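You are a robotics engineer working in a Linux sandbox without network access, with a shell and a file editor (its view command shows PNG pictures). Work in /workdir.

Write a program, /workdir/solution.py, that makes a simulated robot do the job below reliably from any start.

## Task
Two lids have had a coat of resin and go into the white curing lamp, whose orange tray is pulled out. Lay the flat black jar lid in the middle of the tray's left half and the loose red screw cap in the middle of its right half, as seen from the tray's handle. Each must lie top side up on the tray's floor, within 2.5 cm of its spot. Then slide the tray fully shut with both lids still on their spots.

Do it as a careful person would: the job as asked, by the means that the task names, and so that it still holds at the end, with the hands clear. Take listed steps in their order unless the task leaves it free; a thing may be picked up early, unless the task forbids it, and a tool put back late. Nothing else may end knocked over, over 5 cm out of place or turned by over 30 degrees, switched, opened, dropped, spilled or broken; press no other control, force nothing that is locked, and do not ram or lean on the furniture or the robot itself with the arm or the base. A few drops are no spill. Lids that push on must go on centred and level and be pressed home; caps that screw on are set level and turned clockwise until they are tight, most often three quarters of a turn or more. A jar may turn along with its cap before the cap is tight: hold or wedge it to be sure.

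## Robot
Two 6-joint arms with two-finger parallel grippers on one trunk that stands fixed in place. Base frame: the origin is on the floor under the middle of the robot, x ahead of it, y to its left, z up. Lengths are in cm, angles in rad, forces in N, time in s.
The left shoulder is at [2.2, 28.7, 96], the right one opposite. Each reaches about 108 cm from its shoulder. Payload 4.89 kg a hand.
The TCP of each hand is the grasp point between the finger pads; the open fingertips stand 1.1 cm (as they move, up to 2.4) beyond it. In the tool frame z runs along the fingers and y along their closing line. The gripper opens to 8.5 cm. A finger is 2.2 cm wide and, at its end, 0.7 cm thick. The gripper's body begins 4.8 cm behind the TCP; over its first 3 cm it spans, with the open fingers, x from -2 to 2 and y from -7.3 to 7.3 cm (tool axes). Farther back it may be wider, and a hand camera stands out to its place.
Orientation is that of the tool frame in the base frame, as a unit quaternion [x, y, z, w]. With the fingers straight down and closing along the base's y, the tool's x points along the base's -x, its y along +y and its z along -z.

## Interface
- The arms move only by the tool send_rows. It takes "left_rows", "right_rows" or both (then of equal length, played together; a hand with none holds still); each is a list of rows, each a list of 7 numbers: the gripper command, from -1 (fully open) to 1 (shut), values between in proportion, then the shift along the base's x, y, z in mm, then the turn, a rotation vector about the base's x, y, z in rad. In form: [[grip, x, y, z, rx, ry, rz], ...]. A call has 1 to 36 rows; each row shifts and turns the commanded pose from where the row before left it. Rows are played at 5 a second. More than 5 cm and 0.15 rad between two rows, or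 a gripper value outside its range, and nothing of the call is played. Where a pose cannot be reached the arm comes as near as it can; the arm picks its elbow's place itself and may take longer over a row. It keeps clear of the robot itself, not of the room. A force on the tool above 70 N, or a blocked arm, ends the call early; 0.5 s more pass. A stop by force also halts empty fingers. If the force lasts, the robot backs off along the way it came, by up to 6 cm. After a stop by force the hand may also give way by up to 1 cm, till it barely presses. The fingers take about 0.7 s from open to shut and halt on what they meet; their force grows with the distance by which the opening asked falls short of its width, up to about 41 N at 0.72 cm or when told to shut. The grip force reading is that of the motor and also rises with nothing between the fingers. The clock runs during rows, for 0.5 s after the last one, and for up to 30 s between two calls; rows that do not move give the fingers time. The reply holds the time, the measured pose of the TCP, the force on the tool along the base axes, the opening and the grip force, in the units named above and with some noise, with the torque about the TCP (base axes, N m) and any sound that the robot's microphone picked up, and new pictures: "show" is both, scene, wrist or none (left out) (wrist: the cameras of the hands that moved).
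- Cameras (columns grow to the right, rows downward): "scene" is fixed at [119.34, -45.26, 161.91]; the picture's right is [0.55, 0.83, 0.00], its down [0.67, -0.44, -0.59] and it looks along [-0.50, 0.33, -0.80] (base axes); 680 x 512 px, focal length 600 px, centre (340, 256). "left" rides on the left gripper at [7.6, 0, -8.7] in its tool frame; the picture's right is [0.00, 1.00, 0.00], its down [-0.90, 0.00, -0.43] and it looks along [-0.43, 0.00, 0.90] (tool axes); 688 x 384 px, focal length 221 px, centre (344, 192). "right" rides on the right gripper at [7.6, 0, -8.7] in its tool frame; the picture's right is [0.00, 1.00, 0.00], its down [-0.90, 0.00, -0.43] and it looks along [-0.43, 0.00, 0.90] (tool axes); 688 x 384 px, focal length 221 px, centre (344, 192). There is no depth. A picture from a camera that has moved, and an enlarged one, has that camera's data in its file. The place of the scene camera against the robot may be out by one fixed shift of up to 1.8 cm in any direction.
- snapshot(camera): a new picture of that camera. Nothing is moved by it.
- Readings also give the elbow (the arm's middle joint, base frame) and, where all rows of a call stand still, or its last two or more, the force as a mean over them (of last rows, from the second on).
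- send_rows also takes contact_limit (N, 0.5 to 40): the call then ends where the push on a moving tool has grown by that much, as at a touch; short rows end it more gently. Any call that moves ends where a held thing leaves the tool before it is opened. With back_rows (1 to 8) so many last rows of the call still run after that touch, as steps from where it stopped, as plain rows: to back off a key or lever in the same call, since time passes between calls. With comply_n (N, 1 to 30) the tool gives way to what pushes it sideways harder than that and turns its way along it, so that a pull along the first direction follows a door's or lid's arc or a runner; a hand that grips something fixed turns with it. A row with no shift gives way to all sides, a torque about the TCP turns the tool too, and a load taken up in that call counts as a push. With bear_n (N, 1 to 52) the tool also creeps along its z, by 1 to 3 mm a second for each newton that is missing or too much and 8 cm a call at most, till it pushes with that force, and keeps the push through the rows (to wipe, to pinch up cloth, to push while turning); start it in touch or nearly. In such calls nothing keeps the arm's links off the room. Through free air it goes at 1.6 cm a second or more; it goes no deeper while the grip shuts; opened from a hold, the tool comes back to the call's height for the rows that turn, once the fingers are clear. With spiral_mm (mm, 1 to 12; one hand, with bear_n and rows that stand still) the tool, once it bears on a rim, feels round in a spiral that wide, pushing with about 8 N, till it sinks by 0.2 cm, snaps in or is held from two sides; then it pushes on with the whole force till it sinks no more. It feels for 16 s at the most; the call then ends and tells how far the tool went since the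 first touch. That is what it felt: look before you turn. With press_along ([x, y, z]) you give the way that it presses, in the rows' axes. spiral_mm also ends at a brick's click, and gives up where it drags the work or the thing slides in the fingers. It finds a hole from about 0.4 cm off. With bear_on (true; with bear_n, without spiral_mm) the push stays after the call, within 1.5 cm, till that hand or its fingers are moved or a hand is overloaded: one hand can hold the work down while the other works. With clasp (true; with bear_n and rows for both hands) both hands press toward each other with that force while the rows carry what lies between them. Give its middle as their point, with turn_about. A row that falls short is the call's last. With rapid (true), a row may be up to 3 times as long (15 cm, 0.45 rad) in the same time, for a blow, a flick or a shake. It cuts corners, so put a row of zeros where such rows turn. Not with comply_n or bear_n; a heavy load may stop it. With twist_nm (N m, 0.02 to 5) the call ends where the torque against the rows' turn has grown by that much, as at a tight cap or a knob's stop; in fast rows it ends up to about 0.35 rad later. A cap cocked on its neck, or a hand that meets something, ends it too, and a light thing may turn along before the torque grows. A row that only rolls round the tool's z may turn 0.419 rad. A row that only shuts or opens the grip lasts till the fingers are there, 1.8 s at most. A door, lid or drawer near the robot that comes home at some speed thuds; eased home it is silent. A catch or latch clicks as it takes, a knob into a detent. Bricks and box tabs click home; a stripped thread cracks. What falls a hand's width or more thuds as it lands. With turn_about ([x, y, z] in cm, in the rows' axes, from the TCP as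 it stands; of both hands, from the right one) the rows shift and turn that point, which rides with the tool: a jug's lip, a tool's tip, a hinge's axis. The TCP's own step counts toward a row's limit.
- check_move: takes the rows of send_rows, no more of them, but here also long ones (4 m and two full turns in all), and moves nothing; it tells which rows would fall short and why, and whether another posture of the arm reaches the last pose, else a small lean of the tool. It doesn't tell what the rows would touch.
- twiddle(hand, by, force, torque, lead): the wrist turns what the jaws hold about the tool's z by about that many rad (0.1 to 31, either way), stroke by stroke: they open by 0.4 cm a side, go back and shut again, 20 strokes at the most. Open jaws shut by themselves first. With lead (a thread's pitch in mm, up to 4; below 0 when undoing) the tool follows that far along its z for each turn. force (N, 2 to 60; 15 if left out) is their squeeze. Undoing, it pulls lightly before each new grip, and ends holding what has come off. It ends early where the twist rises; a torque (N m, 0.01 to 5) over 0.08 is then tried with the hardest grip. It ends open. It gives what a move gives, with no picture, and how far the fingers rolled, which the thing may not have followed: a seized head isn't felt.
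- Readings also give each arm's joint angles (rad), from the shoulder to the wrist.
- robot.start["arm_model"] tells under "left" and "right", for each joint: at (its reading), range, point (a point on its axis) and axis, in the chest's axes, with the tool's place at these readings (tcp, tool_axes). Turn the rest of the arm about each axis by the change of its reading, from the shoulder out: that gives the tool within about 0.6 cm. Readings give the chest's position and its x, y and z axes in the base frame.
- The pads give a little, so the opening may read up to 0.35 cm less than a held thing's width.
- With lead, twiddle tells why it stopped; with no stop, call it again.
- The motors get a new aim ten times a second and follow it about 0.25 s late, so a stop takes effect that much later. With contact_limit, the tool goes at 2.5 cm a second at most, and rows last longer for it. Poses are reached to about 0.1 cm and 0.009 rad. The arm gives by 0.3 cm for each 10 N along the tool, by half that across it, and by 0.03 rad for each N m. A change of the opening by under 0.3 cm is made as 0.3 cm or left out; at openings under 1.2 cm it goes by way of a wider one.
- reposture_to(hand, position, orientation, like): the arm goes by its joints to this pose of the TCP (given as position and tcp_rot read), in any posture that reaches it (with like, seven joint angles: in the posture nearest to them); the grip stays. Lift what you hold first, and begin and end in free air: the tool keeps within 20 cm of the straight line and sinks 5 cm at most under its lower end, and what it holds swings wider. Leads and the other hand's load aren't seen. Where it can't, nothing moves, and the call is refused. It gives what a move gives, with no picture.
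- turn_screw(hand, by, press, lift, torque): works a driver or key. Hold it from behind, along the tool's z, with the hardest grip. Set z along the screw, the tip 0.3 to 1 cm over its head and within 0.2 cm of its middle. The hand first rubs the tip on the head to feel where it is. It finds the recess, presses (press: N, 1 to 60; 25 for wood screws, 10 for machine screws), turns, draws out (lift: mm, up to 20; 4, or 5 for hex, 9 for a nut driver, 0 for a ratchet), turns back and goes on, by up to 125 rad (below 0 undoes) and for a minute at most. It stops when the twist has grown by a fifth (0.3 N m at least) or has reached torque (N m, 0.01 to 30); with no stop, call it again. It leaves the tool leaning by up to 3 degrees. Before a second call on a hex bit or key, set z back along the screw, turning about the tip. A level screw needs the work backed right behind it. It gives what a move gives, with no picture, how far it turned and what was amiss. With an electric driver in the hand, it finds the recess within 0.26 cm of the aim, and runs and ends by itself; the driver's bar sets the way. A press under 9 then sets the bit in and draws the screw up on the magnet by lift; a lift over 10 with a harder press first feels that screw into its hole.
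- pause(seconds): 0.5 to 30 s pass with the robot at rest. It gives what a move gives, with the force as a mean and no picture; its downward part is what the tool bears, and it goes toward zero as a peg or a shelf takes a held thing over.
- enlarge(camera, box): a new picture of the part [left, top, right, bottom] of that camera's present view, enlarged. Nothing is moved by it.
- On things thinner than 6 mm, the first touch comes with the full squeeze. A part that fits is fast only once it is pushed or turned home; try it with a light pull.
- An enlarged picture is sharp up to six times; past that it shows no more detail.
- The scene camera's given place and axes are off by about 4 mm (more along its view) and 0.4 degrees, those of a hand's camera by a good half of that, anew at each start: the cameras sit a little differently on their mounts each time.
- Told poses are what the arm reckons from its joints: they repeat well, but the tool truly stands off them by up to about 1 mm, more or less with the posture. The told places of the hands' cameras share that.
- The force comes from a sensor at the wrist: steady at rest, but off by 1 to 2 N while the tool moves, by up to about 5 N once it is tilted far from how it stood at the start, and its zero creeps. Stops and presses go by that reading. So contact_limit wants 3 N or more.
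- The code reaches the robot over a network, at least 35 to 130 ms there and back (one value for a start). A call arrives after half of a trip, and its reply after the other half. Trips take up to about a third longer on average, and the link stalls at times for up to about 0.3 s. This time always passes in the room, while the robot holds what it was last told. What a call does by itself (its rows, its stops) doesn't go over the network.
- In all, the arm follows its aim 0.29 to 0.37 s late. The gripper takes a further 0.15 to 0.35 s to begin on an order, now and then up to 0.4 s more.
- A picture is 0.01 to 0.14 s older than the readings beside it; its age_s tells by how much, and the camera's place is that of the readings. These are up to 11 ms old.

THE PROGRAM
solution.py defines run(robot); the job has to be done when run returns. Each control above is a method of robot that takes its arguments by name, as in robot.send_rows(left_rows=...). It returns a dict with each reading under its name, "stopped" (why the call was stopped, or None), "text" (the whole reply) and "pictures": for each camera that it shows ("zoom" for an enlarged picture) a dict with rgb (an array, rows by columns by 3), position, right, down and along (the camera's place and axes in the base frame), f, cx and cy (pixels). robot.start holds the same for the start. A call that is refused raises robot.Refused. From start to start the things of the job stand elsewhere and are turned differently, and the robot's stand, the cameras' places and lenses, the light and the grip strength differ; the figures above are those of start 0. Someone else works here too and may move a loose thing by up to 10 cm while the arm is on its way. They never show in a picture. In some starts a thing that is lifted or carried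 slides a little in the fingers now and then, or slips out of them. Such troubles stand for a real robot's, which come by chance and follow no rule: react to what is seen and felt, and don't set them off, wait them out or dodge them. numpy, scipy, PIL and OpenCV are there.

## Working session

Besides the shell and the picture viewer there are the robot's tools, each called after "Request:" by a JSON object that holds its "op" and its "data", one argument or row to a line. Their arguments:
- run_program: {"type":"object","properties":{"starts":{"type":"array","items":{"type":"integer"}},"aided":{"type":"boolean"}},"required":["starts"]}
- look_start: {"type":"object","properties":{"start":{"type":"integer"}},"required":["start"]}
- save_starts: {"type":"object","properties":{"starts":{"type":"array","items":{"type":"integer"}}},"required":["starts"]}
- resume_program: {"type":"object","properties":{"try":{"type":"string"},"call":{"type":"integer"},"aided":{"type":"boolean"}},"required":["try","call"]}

Start 0 reads:
t: 0.0
left_position: [54.21, 14.19, 102.36]
left_tcp_rot: [0.0, 1.0, 0.0, 0.0]
left_contact_force: [0.0, 0.0, 0.0]
left_wrist_torque: [0.0, 0.0, 0.0]
left_finger_gap: 8.52
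left_grasp_force: 0.0
left_joint angles: [0.279, 0.154, 0.0, 1.714, 1.868, 1.571, 0.279]
left_elbow: [12.11, 39.5, 137.99]
right_position: [65.11, -40.27, 99.19]
right_tcp_rot: [0.0, 1.0, 0.0, 0.0]
right_contact_force: [0.0, 0.0, 0.0]
right_wrist_torque: [0.0, 0.0, 0.0]
right_finger_gap: 8.52
right_grasp_force: 0.0
right_joint angles: [-0.199, 0.258, 0.0, 1.67, 1.929, 1.571, -0.199]
right_elbow: [16.8, -43.5, 137.1]
chest position: [0.02, 0.0, 96.0]
chest axes: [[1.0, 0.0, 0.0], [0.0, 1.0, 0.0], [0.0, 0.0, 1.0]]
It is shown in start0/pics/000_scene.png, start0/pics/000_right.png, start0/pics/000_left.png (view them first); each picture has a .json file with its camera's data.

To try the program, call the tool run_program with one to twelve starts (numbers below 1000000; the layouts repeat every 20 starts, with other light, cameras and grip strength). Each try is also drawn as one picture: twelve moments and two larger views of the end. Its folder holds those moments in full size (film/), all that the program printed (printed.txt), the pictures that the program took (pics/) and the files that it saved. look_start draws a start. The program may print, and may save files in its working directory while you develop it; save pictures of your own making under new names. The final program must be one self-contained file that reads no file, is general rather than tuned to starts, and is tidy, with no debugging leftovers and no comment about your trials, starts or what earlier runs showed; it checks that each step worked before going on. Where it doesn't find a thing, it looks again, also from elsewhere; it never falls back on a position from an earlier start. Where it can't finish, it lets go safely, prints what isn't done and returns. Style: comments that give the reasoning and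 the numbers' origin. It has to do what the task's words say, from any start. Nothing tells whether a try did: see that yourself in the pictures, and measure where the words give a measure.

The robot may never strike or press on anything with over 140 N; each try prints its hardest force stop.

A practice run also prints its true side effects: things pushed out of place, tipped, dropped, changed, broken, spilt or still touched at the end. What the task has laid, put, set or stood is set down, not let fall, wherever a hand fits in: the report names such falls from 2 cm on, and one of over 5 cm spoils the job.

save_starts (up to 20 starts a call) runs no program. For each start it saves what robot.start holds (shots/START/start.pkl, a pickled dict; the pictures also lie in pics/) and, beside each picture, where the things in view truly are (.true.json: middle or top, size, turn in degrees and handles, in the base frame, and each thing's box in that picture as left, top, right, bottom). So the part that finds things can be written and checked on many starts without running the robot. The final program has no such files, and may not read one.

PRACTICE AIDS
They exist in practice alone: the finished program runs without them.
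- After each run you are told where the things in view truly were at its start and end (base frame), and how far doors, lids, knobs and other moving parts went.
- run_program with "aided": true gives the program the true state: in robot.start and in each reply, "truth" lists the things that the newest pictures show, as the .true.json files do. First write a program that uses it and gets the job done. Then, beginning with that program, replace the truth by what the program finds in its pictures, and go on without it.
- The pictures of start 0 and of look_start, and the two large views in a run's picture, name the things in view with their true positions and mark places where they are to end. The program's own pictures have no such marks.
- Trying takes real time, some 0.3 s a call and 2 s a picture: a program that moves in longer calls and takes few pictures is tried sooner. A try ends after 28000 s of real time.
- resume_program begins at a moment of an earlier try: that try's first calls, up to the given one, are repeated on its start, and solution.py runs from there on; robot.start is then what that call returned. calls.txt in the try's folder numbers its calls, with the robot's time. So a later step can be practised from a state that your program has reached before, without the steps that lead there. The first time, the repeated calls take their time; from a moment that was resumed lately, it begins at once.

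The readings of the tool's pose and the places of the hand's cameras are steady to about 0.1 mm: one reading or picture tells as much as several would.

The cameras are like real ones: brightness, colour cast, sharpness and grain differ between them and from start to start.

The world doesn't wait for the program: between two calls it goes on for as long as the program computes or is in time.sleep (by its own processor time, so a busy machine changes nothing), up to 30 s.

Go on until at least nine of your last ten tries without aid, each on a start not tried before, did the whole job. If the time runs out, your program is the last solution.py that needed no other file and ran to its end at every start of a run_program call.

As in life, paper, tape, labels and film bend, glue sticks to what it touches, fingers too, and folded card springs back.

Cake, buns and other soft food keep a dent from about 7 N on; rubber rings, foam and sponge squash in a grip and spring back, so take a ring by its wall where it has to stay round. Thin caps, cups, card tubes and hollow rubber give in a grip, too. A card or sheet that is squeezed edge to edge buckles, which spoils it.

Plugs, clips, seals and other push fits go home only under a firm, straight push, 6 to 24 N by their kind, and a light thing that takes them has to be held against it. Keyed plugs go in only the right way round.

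```bash
cd /workdir && ls -laR . | head -50 && cat start0/pics/*.json
```

```text
.:
total 16
drwxr-xr-x  4 agent agent 4096 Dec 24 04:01 .
drwxr-xr-x 22 root  root  4096 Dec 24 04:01 ..
drwxr-xr-x  2 agent agent 4096 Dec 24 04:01 pics
drwxr-xr-x  3 agent agent 4096 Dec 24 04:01 start0

./pics:
total 8
drwxr-xr-x 2 agent agent 4096 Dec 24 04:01 .
drwxr-xr-x 4 agent agent 4096 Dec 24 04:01 ..

./start0:
total 12
drwxr-xr-x 3 agent agent 4096 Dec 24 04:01 .
drwxr-xr-x 4 agent agent 4096 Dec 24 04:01 ..
drwxr-xr-x 2 agent agent 4096 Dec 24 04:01 pics

./start0/pics:
total 1432
drwxr-xr-x 2 agent agent   4096 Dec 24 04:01 .
drwxr-xr-x 3 agent agent   4096 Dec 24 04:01 ..
-rw-r--r-- 1 agent agent    195 Jan  1  1970 000_left.json
-rw-r--r-- 1 agent agent 399184 Jan  1  1970 000_left.png
-rw-r--r-- 1 agent agent    191 Jan  1  1970 000_right.json
-rw-r--r-- 1 agent agent 402117 Jan  1  1970 000_right.png
-rw-r--r-- 1 agent agent    196 Jan  1  1970 000_scene.json
-rw-r--r-- 1 agent agent 637065 Jan  1  1970 000_scene.png
{"position": [46.64, 14.21, 111.07], "right": [0.0005, 1.0, -0.0003], "down": [0.9024, -0.0003, 0.4309], "along": [0.4309, -0.0004, -0.9024], "f": 220.9, "cx": 344.0, "cy": 192.0, "age_s": 0.092}{"position": [57.53, -40.23, 107.87], "right": [-0.0002, 1.0, 0.0005], "down": [0.9025, -0.0, 0.4308], "along": [0.4308, 0.0005, -0.9025], "f": 220.9, "cx": 344.0, "cy": 192.0, "age_s": 0.08}{"position": [119.34, -45.26, 161.91], "right": [0.5511, 0.8344, 0.0], "down": [0.6707, -0.443, -0.5949], "along": [-0.4964, 0.3279, -0.8038], "f": 600.3, "cx": 340.0, "cy": 256.0, "age_s": 0.093}
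```

View /workdir/start0/pics/000_scene.png

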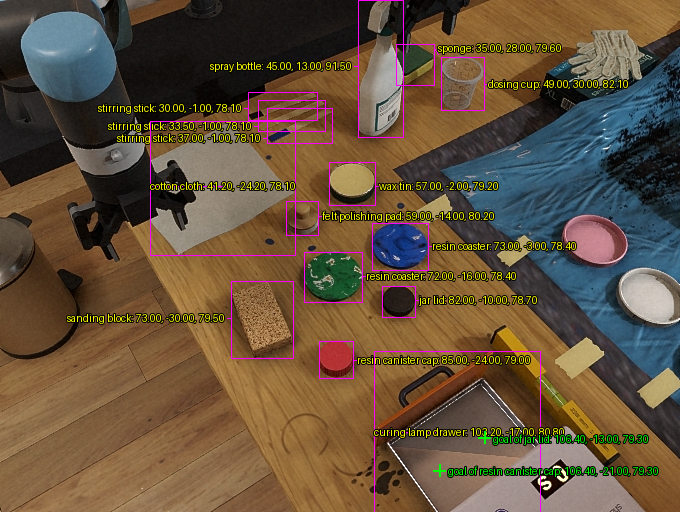

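View /workdir/start0/pics/000_right.png

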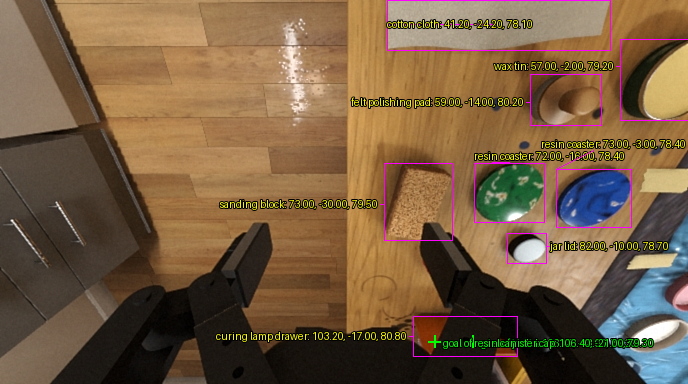

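View /workdir/start0/pics/000_left.png

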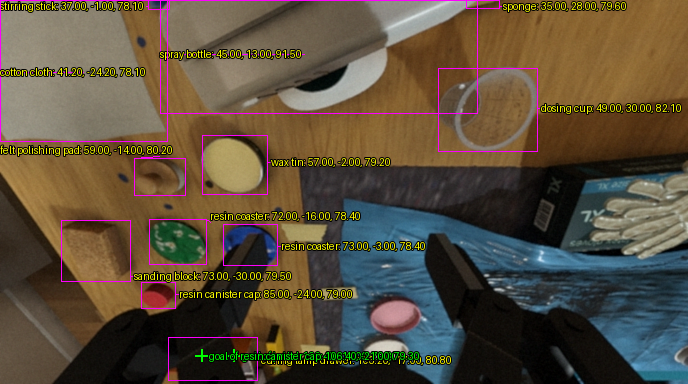

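Request:
{"op": "save_starts", "data": {
  "starts": [0,1,2,3,4,5,6,7,8,9,10,11,12,13,14,15,16,17,18,19]
}}

```text
shots/0: start.pkl, pics/000_scene.true.json, pics/000_right.true.json, pics/000_left.true.json
shots/1: start.pkl, pics/000_scene.true.json, pics/000_right.true.json, pics/000_left.true.json
shots/2: start.pkl, pics/000_scene.true.json, pics/000_right.true.json, pics/000_left.true.json
shots/3: start.pkl, pics/000_scene.true.json, pics/000_right.true.json, pics/000_left.true.json
shots/4: start.pkl, pics/000_scene.true.json, pics/000_right.true.json, pics/000_left.true.json
shots/5: start.pkl, pics/000_scene.true.json, pics/000_right.true.json, pics/000_left.true.json
shots/6: start.pkl, pics/000_scene.true.json, pics/000_right.true.json, pics/000_left.true.json
shots/7: start.pkl, pics/000_scene.true.json, pics/000_right.true.json, pics/000_left.true.json
shots/8: start.pkl, pics/000_scene.true.json, pics/000_right.true.json, pics/000_left.true.json
shots/9: start.pkl, pics/000_scene.true.json, pics/000_right.true.json, pics/000_left.true.json
shots/10: start.pkl, pics/000_scene.true.json, pics/000_right.true.json, pics/000_left.true.json
shots/11: start.pkl, pics/000_scene.true.json, pics/000_right.true.json, pics/000_left.true.json
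shots/12: start.pkl, pics/000_scene.true.json, pics/000_right.true.json, pics/000_left.true.json
shots/13: start.pkl, pics/000_scene.true.json, pics/000_right.true.json, pics/000_left.true.json
shots/14: start.pkl, pics/000_scene.true.json, pics/000_right.true.json, pics/000_left.true.json
shots/15: start.pkl, pics/000_scene.true.json, pics/000_right.true.json, pics/000_left.true.json
shots/16: start.pkl, pics/000_scene.true.json, pics/000_right.true.json, pics/000_left.true.json
shots/17: start.pkl, pics/000_scene.true.json, pics/000_right.true.json, pics/000_left.true.json
shots/18: start.pkl, pics/000_scene.true.json, pics/000_right.true.json, pics/000_left.true.json
shots/19: start.pkl, pics/000_scene.true.json, pics/000_right.true.json, pics/000_left.true.json
```

```bash
cd /workdir && ls -R shots | head -30; nproc; free -g; python3 -c "import cv2, scipy, numpy, sys; print(cv2.__version__, scipy.__version__, numpy.__version__, sys.version)"; pip list 2>/dev/null | head -50
```

```text
shots:
0
1
10
11
12
13
14
15
16
17
18
19
2
3
4
5
6
7
8
9

shots/0:
pics
start.pkl

shots/0/pics:
000_left.json
000_left.png
000_left.true.json
2
               total        used        free      shared  buff/cache   available
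Mem:               3           0           3           0           0           3
Swap:              0           0           0
4.12.0 1.16.1 2.3.5 3.13.15 (main, Aug  5 2026, 12:25:43) [GCC 15.3.0]
```

```bash
cd /workdir && cat shots/0/pics/000_scene.true.json; echo; python3 -c "
import pickle
s=pickle.load(open('shots/0/start.pkl','rb'))
for k,v in s.items():
    if k=='pictures':
        for c,p in v.items(): print(c,{a:(b if a!='rgb' else (b.shape,b.dtype)) for a,b in p.items()})
    else: print(k,repr(v))
"
```

```text
{"time_s": 0.0, "things": [{"name": "jar lid", "centre": [82.0, -10.0, 78.7], "size": [5.1, 5.1, 1.5], "yaw": -90.0, "tilt": 0, "foot_top_z": [78.0, 79.5], "box": [382, 286, 415, 317]}, {"name": "curing lamp tray", "top": [105.9, -17.0, 79.3], "size": [15.6, 11.0], "yaw": -90.0}, {"name": "resin canister cap", "centre": [85.0, -24.0, 79.0], "size": [5.1, 5.0, 2.1], "yaw": -90.0, "tilt": 0, "foot_top_z": [78.0, 80.1], "box": [319, 341, 353, 378]}, {"name": "curing lamp drawer", "centre": [103.2, -17.0, 80.8], "handles": [[96.1, -17.0, 83.0]], "moves": "slides", "axis": [-1.0, 0.0, 0.0], "now": 12.5, "shut_open": [0.0, 12.5], "box": [374, 351, 540, 512]}, {"name": "spray bottle", "centre": [45.0, 13.0, 91.5], "size": [11.1, 5.8, 27.0], "yaw": -70.0, "tilt": 0, "foot_top_z": [78.0, 105.0], "box": [358, 0, 403, 137]}, {"name": "sanding block", "centre": [73.0, -30.0, 79.5], "size": [11.0, 6.2, 3.0], "yaw": -10.0, "tilt": 0, "foot_top_z": [78.0, 81.0], "box": [231, 281, 293, 358]}, {"name": "dosing cup", "centre": [49.0, 30.0, 82.1], "size": [7.3, 7.1, 8.2], "yaw": -90.0, "tilt": 0, "foot_top_z": [78.0, 86.2], "box": [441, 57, 484, 110]}, {"name": "wax tin", "centre": [57.0, -2.0, 79.2], "size": [8.4, 8.4, 2.4], "yaw": -90.0, "tilt": 0, "foot_top_z": [78.0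, 80.4], "box": [329, 162, 375, 205]}, {"name": "resin coaster", "centre": [72.0, -16.0, 78.4], "size": [9.6, 9.6, 0.9], "yaw": -10.0, "tilt": 0, "foot_top_z": [78.0, 78.9], "box": [304, 252, 362, 302]}, {"name": "sponge", "centre": [35.0, 28.0, 79.6], "corners": [[38.7, 24.1, 78.3], [37.2, 32.9, 78.3], [31.3, 31.9, 78.3], [32.8, 23.1, 79.7]], "top_z": 81.2, "box": [396, 44, 434, 85]}, {"name": "felt polishing pad", "centre": [59.0, -14.0, 80.2], "size": [5.6, 5.6, 4.4], "yaw": -90.0, "tilt": 0, "foot_top_z": [78.0, 82.4], "box": [286, 201, 318, 235]}, {"name": "stirring stick", "centre": [37.0, -1.0, 78.1], "size": [15.0, 1.7, 0.2], "yaw": -87.0, "tilt": 0, "foot_top_z": [78.0, 78.2], "box": [267, 108, 332, 143]}, {"name": "resin coaster", "centre": [73.0, -3.0, 78.4], "size": [9.6, 9.6, 0.9], "yaw": -50.0, "tilt": 0, "foot_top_z": [78.0, 78.9], "box": [372, 223, 428, 270]}, {"name": "stirring stick", "centre": [33.5, -1.0, 78.1], "size": [15.0, 1.7, 0.2], "yaw": -91.0, "tilt": 0, "foot_top_z": [78.0, 78.2], "box": [258, 100, 325, 131]}, {"name": "cotton cloth", "centre": [41.2, -24.2, 78.1], "corners": [[53.5, -35.4, 78.1], [52.3, -11.5, 78.1], [28.1, -12.5, 78.1], [29.3, -36.4, 78.1]], "top_z": 78.3, "own_corners": [[28.1, -12.5, 78.1], [29.3, -36.4, 78.1], [53.5, -35.4, 78.1], [52.3, -11.5, 78.1]], "lies_open": 1.0, "box": [150, 121, 295, 255]}, {"name": "stirring stick", "centre": [30.0, -1.0, 78.1], "size": [15.0, 1.7, 0.2], "yaw": -95.0, "tilt": 0, "foot_top_z": [78.0, 78.2], "box": [248, 92, 317, 120]}]}
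stopped None
text 't: 0.0\nleft_position: [54.21, 14.19, 102.36]\nleft_tcp_rot: [0.0, 1.0, 0.0, 0.0]\nleft_contact_force: [0.0, 0.0, 0.0]\nleft_wrist_torque: [0.0, 0.0, 0.0]\nleft_finger_gap: 8.52\nleft_grasp_force: 0.0\nleft_joint angles: [0.279, 0.154, 0.0, 1.714, 1.868, 1.571, 0.279]\nleft_elbow: [12.11, 39.5, 137.99]\nright_position: [65.11, -40.27, 99.19]\nright_tcp_rot: [0.0, 1.0, 0.0, 0.0]\nright_contact_force: [0.0, 0.0, 0.0]\nright_wrist_torque: [0.0, 0.0, 0.0]\nright_finger_gap: 8.52\nright_grasp_force: 0.0\nright_joint angles: [-0.199, 0.258, 0.0, 1.67, 1.929, 1.571, -0.199]\nright_elbow: [16.8, -43.5, 137.1]\nchest position: [0.02, 0.0, 96.0]\nchest axes: [[1.0, 0.0, 0.0], [0.0, 1.0, 0.0], [0.0, 0.0, 1.0]]'
t 0.0
left_position [54.21, 14.19, 102.36]
left_tcp_rot [0.0, 1.0, 0.0, 0.0]
left_contact_force [0.0, 0.0, 0.0]
left_wrist_torque [0.0, 0.0, 0.0]
left_finger_gap 8.52
left_grasp_force 0.0
left_joint angles [0.279, 0.154, 0.0, 1.714, 1.868, 1.571, 0.279]
left_elbow [12.11, 39.5, 137.99]
right_position [65.11, -40.27, 99.19]
right_tcp_rot [0.0, 1.0, 0.0, 0.0]
right_contact_force [0.0, 0.0, 0.0]
right_wrist_torque [0.0, 0.0, 0.0]
right_finger_gap 8.52
right_grasp_force 0.0
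right_joint angles [-0.199, 0.258, 0.0, 1.67, 1.929, 1.571, -0.199]
right_elbow [16.8, -43.5, 137.1]
chest position [0.02, 0.0, 96.0]
chest axes [[1.0, 0.0, 0.0], [0.0, 1.0, 0.0], [0.0, 0.0, 1.0]]
scene {'position': array([119.34, -45.26, 161.91]), 'right': array([0.5511, 0.8344, 0.    ]), 'down': array([ 0.6707, -0.443 , -0.5949]), 'along': array([-0.4964,  0.3279, -0.8038]), 'f': 600.3, 'cx': 340.0, 'cy': 256.0, 'age_s': 0.093, 'rgb': ((512, 680, 3), dtype('uint8'))}
right {'position': array([ 57.53, -40.23, 107.87]), 'right': array([-2.e-04,  1.e+00,  5.e-04]), 'down': array([ 0.9025, -0.    ,  0.4308]), 'along': array([ 4.308e-01,  5.000e-04, -9.025e-01]), 'f': 220.9, 'cx': 344.0, 'cy': 192.0, 'age_s': 0.08, 'rgb': ((384, 688, 3), dtype('uint8'))}
left {'position': array([ 46.64,  14.21, 111.07]), 'right': array([ 5.e-04,  1.e+00, -3.e-04]), 'down': array([ 9.024e-01, -3.000e-04,  4.309e-01]), 'along': array([ 4.309e-01, -4.000e-04, -9.024e-01]), 'f': 220.9, 'cx': 344.0, 'cy': 192.0, 'age_s': 0.092, 'rgb': ((384, 688, 3), dtype('uint8'))}
arm_model {'left': {'at': [0.2796, 0.15341, 0.0, 1.71339, 1.8675, 1.57027, 0.27925], 'range': [[-2.96706, 2.96706], [-1.65806, 1.95477], [0.0, 0.0], [0.03491, 2.86234], [-1.15192, 4.76475], [-2.96706, 2.96706], [-3.05433, 3.05433]], 'point': [[6.0, 42.0, 0.0], [2.19, 28.74, 0.0], [2.19, 28.74, 0.0], [12.05, 39.53, 42.0], [48.09, 29.19, 30.57], [44.58, 16.98, 30.57], [54.2, 14.21, 20.57]], 'axis': [[0.0, 0.0, -1.0], [0.276, 0.9612, 0.0], [0.0, 0.0, 0.0], [0.276, 0.9612, 0.0], [-0.276, -0.9612, 0.0], [0.9612, -0.276, 0.0008], [-0.0006, 0.0007, 1.0]], 'slides': [False, False, False, False, False, False, False], 'tcp': [54.21, 14.2, 6.37], 'tool_axes': [[-1.0, 0.0005, -0.0006], [0.0005, 1.0, -0.0007], [0.0006, -0.0007, -1.0]]}, 'right':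 {'at': [-0.19949, 0.25796, 0.0, 1.67011, 1.92859, 1.57045, -0.19949], 'range': [[-2.96706, 2.96706], [-1.65806, 1.95477], [0.0, 0.0], [0.03491, 2.86234], [-1.15192, 4.76475], [-2.96706, 2.96706], [-3.05433, 3.05433]], 'point': [[6.0, -42.0, 0.0], [8.73, -28.47, 0.0], [8.73, -28.47, 0.0], [16.77, -43.46, 41.09], [52.76, -50.74, 27.38], [55.28, -38.29, 27.38], [65.09, -40.27, 17.38]], 'axis': [[0.0, 0.0, 1.0], [0.1981, 0.9802, 0.0], [0.0, 0.0, 0.0], [0.1981, 0.9802, 0.0], [-0.1981, -0.9802, 0.0], [-0.9802, 0.1981, -0.0004], [0.0004, 0.0002, -1.0]], 'slides': [False, False, False, False, False, False, False], 'tcp': [65.09, -40.27, 3.18], 'tool_axes': [[-1.0, 0.0, -0.0004], [0.0, 1.0, 0.0002], [0.0004, 0.0002, -1.0]]}}
```

```bash
cd /workdir && mkdir -p dev && python3 -c "
from PIL import Image, ImageDraw
import pickle
for g in range(4):
    W=Image.new('RGB',(680*3,512*2))
    for i in range(6):
        n=g*6+i
        if n>19: break
        s=pickle.load(open(f'shots/{n}/start.pkl','rb'))
        im=Image.fromarray(s['pictures']['scene']['rgb']); ImageDraw.Draw(im).text((5,5),str(n),fill='yellow')
        W.paste(im,((i%3)*680,(i//3)*512))
    W.save(f'dev/m{g}.png')
"
```

```text
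(no output)
```

View /workdir/dev/m0.png

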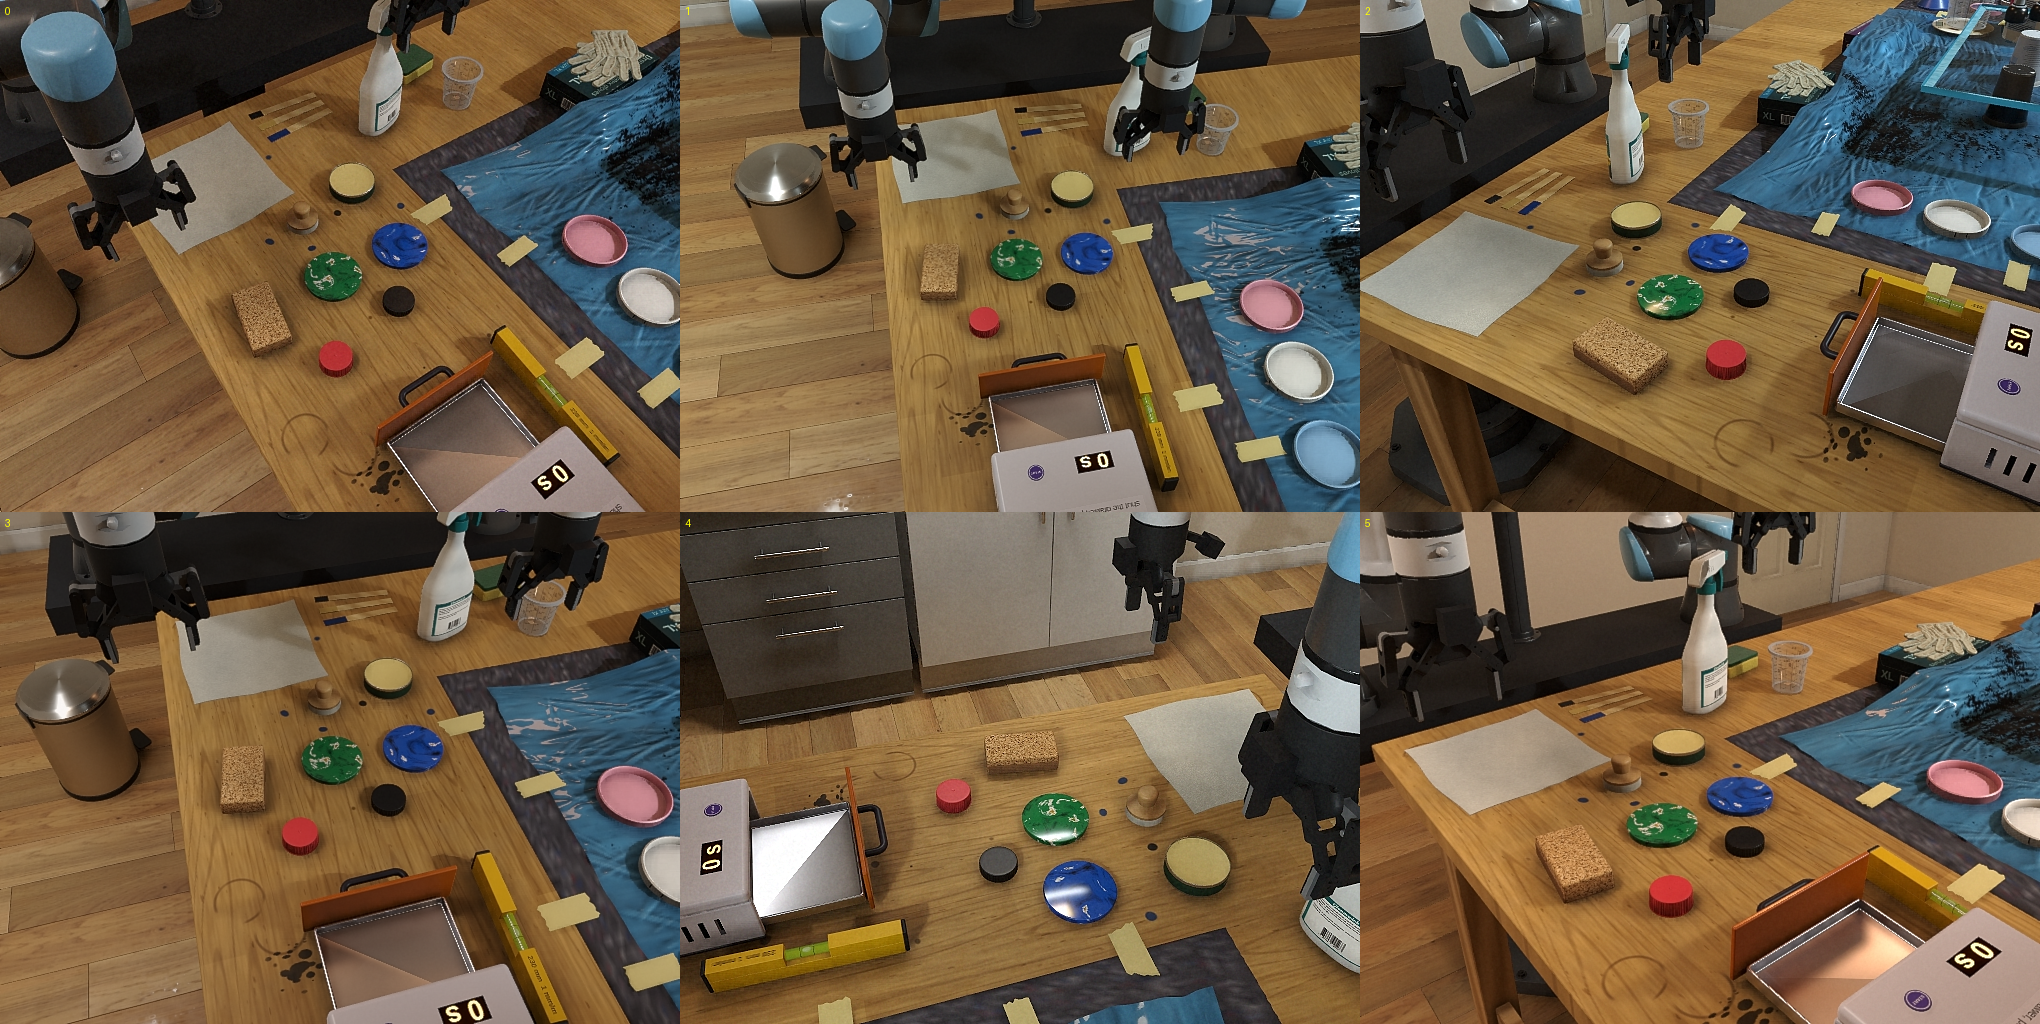

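View /workdir/dev/m1.png

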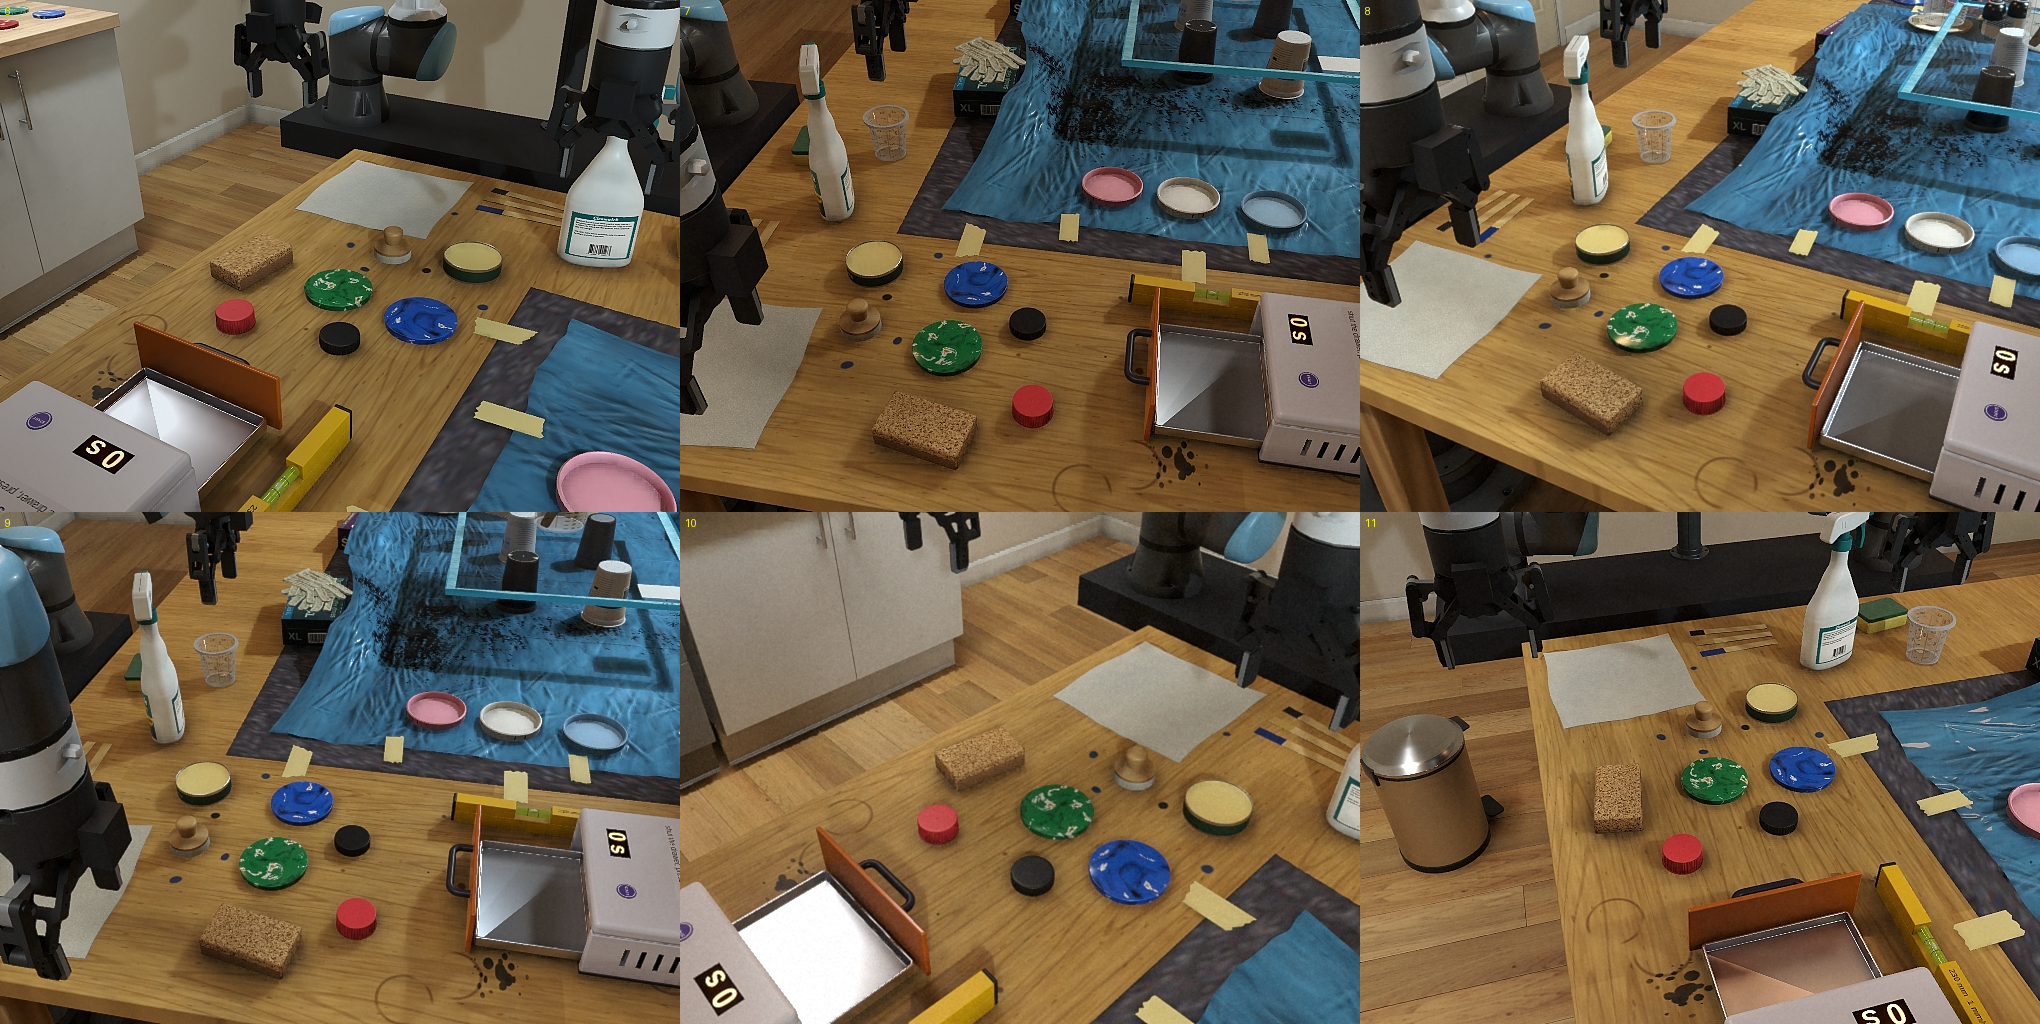

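```bash
cd /workdir && python3 -c "
import pickle,json
for n in range(20):
    s=pickle.load(open(f'shots/{n}/start.pkl','rb'))
    T={}
    for c in ['left','right','scene']:
        for t in json.load(open(f'shots/{n}/pics/000_{c}.true.json'))['things']: T[t['name']]=t
    p=s['pictures']['scene']
    print(n,'L',s['left_position'],'R',s['right_position'],'cam',p['position'],p['f'], 'chest',s['chest position'])
    g=lambda k,*f:[T.get(k,{}).get(x) for x in f]
    print('   lid',g('jar lid','centre','size'),'cap',g('resin canister cap','centre','size'),'bottle',g('spray bottle','centre'))
    print('   tray',g('curing lamp tray','top','size','yaw'),g('curing lamp drawer','handles','now'), len(T))
"
```

```text
0 L [54.21, 14.19, 102.36] R [65.11, -40.27, 99.19] cam [119.34 -45.26 161.91] 600.3 chest [0.02, 0.0, 96.0]
   lid [[82.0, -10.0, 78.7], [5.1, 5.1, 1.5]] cap [[85.0, -24.0, 79.0], [5.1, 5.0, 2.1]] bottle [[45.0, 13.0, 91.5]]
   tray [[105.9, -17.0, 79.3], [15.6, 11.0], -90.0] [[[96.1, -17.0, 83.0]], 12.5] 13
1 L [64.16, 8.32, 98.27] R [61.9, -36.99, 98.13] cam [148.88 -30.65 178.75] 703.4 chest [-0.0, -0.01, 95.99]
   lid [[77.0, -10.0, 78.7], [5.1, 5.1, 1.5]] cap [[80.0, -24.0, 79.0], [5.1, 5.0, 2.1]] bottle [[40.0, 13.0, 91.5]]
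   tray [[100.9, -17.0, 79.3], [15.6, 11.0], -90.0] [[[91.1, -17.0, 83.0]], 12.5] 13
2 L [53.84, 15.46, 101.92] R [51.07, -33.19, 105.1] cam [106.1  -72.41 137.34] 641.6 chest [0.01, -0.0, 96.01]
   lid [[77.0, -5.0, 78.7], [5.1, 5.1, 1.5]] cap [[80.0, -19.0, 79.0], [5.1, 5.0, 2.1]] bottle [[40.0, 18.0, 91.5]]
   tray [[100.9, -12.0, 79.3], [15.6, 11.0], -90.0] [[[91.1, -12.0, 83.0]], 12.5] 14
3 L [63.23, 21.58, 98.35] R [65.39, -32.62, 104.07] cam [127.58 -25.11 151.11] 613.9 chest [0.01, -0.01, 96.0]
   lid [[77.0, -5.0, 78.7], [5.1, 5.1, 1.5]] cap [[80.0, -19.0, 79.0], [5.1, 5.0, 2.1]] bottle [[40.0, 18.0, 91.5]]
   tray [[100.9, -12.0, 79.3], [15.6, 11.0], -90.0] [[[91.1, -12.0, 83.0]], 12.5] 15
4 L [64.1, 17.31, 107.36] R [54.43, -30.75, 99.63] cam [ 96.87  47.02 152.91] 703.4 chest [0.0, -0.01, 95.99]
   lid [[82.0, -10.0, 78.7], [5.1, 5.1, 1.5]] cap [[85.0, -24.0, 79.0], [5.1, 5.0, 2.1]] bottle [[45.0, 13.0, 91.5]]
   tray [[105.9, -17.0, 79.3], [15.6, 11.0], -90.0] [[[96.1, -17.0, 83.0]], 12.5] 13
5 L [54.26, 14.35, 106.64] R [55.68, -36.4, 98.58] cam [130.21 -60.56 133.26] 703.4 chest [0.02, 0.0, 96.01]
   lid [[77.0, -10.0, 78.7], [5.1, 5.1, 1.5]] cap [[80.0, -24.0, 79.0], [5.1, 5.0, 2.1]] bottle [[40.0, 13.0, 91.5]]
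   tray [[100.9, -17.0, 79.3], [15.6, 11.0], -90.0] [[[91.1, -17.0, 83.0]], 12.5] 14
6 L [58.75, 19.87, 99.4] R [55.94, -26.68, 100.94] cam [137.54  31.42 132.81] 703.4 chest [-0.01, 0.0, 96.01]
   lid [[77.0, -5.0, 78.7], [5.1, 5.1, 1.5]] cap [[80.0, -19.0, 79.0], [5.1, 5.0, 2.1]] bottle [[40.0, 18.0, 91.5]]
   tray [[100.9, -12.0, 79.3], [15.6, 11.0], -90.0] [[[91.1, -12.0, 83.0]], 12.5] 15
7 L [54.67, 12.33, 108.49] R [58.75, -40.9, 108.54] cam [ 86.91 -73.39 150.56] 703.4 chest [-0.01, -0.01, 96.01]
   lid [[77.0, -5.0, 78.7], [5.1, 5.1, 1.5]] cap [[80.0, -19.0, 79.0], [5.1, 5.0, 2.1]] bottle [[40.0, 18.0, 91.5]]
   tray [[100.9, -12.0, 79.3], [15.6, 11.0], -90.0] [[[91.1, -12.0, 83.0]], 12.5] 13
8 L [54.63, 12.51, 107.65] R [65.03, -40.27, 107.38] cam [106.21 -74.81 141.36] 703.4 chest [-0.01, 0.0, 95.99]
   lid [[77.0, -5.0, 78.7], [5.1, 5.1, 1.5]] cap [[80.0, -19.0, 79.0], [5.1, 5.0, 2.1]] bottle [[40.0, 18.0, 91.5]]
   tray [[100.9, -12.0, 79.3], [15.6, 11.0], -90.0] [[[91.1, -12.0, 83.0]], 12.5] 13
9 L [54.16, 14.44, 107.5] R [61.7, -43.86, 104.34] cam [ 89.28 -76.82 149.59] 703.4 chest [0.01, 0.01, 95.99]
   lid [[77.0, -5.0, 78.7], [5.1, 5.1, 1.5]] cap [[80.0, -19.0, 79.0], [5.1, 5.0, 2.1]] bottle [[40.0, 18.0, 91.5]]
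   tray [[100.9, -12.0, 79.3], [15.6, 11.0], -90.0] [[[91.1, -12.0, 83.0]], 12.5] 13
10 L [61.86, 12.21, 105.59] R [65.89, -34.53, 105.57] cam [116.09  33.71 142.  ] 701.5 chest [-0.01, 0.0, 96.01]
   lid [[77.0, -5.0, 78.7], [5.1, 5.1, 1.5]] cap [[80.0, -19.0, 79.0], [5.1, 5.0, 2.1]] bottle [[40.0, 18.0, 91.5]]
   tray [[100.9, -12.0, 79.3], [15.6, 11.0], -90.0] [[[91.1, -12.0, 83.0]], 12.5] 13
11 L [60.1, 16.56, 101.86] R [66.36, -42.17, 103.22] cam [136.98 -36.4  142.99] 678.1 chest [-0.02, -0.0, 96.01]
   lid [[77.0, -10.0, 78.7], [5.1, 5.1, 1.5]] cap [[80.0, -24.0, 79.0], [5.1, 5.0, 2.1]] bottle [[40.0, 13.0, 91.5]]
   tray [[100.9, -17.0, 79.3], [15.6, 11.0], -90.0] [[[91.1, -17.0, 83.0]], 12.5] 15
12 L [58.95, 15.3, 102.07] R [54.11, -42.81, 103.83] cam [ 87.27 -67.58 156.64] 655.4 chest [0.0, -0.02, 96.0]
   lid [[77.0, -10.0, 78.7], [5.1, 5.1, 1.5]] cap [[80.0, -24.0, 79.0], [5.1, 5.0, 2.1]] bottle [[40.0, 13.0, 91.5]]
   tray [[100.9, -17.0, 79.3], [15.6, 11.0], -90.0] [[[91.1, -17.0, 83.0]], 12.5] 14
13 L [55.12, 9.77, 106.22] R [58.89, -39.2, 100.99] cam [135.43  30.66 138.81] 703.4 chest [0.0, -0.0, 96.01]
   lid [[82.0, -10.0, 78.7], [5.1, 5.1, 1.5]] cap [[85.0, -24.0, 79.0], [5.1, 5.0, 2.1]] bottle [[45.0, 13.0, 91.5]]
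   tray [[105.9, -17.0, 79.3], [15.6, 11.0], -90.0] [[[96.1, -17.0, 83.0]], 12.5] 12
14 L [65.83, 13.66, 99.29] R [59.56, -32.71, 98.1] cam [111.17 -44.2  153.45] 566.5 chest [-0.0, 0.01, 96.0]
   lid [[77.0, -5.0, 78.7], [5.1, 5.1, 1.5]] cap [[80.0, -19.0, 79.0], [5.1, 5.0, 2.1]] bottle [[40.0, 18.0, 91.5]]
   tray [[100.9, -12.0, 79.3], [15.6, 11.0], -90.0] [[[91.1, -12.0, 83.0]], 12.5] 14
15 L [61.78, 18.13, 107.98] R [59.62, -31.62, 105.95] cam [ 93.46  38.35 154.88] 673.5 chest [-0.01, 0.02, 96.01]
   lid [[77.0, -5.0, 78.7], [5.1, 5.1, 1.5]] cap [[80.0, -19.0, 79.0], [5.1, 5.0, 2.1]] bottle [[40.0, 18.0, 91.5]]
   tray [[100.9, -12.0, 79.3], [15.6, 11.0], -90.0] [[[91.1, -12.0, 83.0]], 12.5] 12
16 L [53.38, 17.16, 105.37] R [53.03, -33.61, 108.11] cam [161.63 -57.04 161.88] 703.4 chest [-0.04, -0.01, 95.98]
   lid [[77.0, -5.0, 78.7], [5.1, 5.1, 1.5]] cap [[80.0, -19.0, 79.0], [5.1, 5.0, 2.1]] bottle [[40.0, 18.0, 91.5]]
   tray [[100.9, -12.0, 79.3], [15.6, 11.0], -90.0] [[[91.1, -12.0, 83.0]], 12.5] 13
17 L [65.01, 20.07, 105.62] R [48.73, -34.37, 100.48] cam [147.66 -25.46 135.17] 703.4 chest [0.01, 0.01, 96.0]
   lid [[77.0, -10.0, 78.7], [5.1, 5.1, 1.5]] cap [[80.0, -24.0, 79.0], [5.1, 5.0, 2.1]] bottle [[40.0, 13.0, 91.5]]
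   tray [None, None, None] [[[91.1, -17.0, 83.0]], 12.5] 14
18 L [60.11, 17.19, 105.01] R [57.51, -38.46, 107.83] cam [113.83 -52.28 154.43] 567.0 chest [-0.0, -0.0, 96.01]
   lid [[77.0, -5.0, 78.7], [5.1, 5.1, 1.5]] cap [[80.0, -19.0, 79.0], [5.1, 5.0, 2.1]] bottle [[40.0, 18.0, 91.5]]
   tray [[100.9, -12.0, 79.3], [15.6, 11.0], -90.0] [[[91.1, -12.0, 83.0]], 12.5] 15
19 L [65.4, 20.2, 103.76] R [62.42, -30.85, 108.37] cam [125.98 -12.57 155.31] 607.8 chest [0.0, 0.0, 96.0]
   lid [[77.0, -5.0, 78.7], [5.1, 5.1, 1.5]] cap [[80.0, -19.0, 79.0], [5.1, 5.0, 2.1]] bottle [[40.0, 18.0, 91.5]]
   tray [[100.9, -12.0, 79.3], [15.6, 11.0], -90.0] [[[91.1, -12.0, 83.0]], 12.5] 14
```

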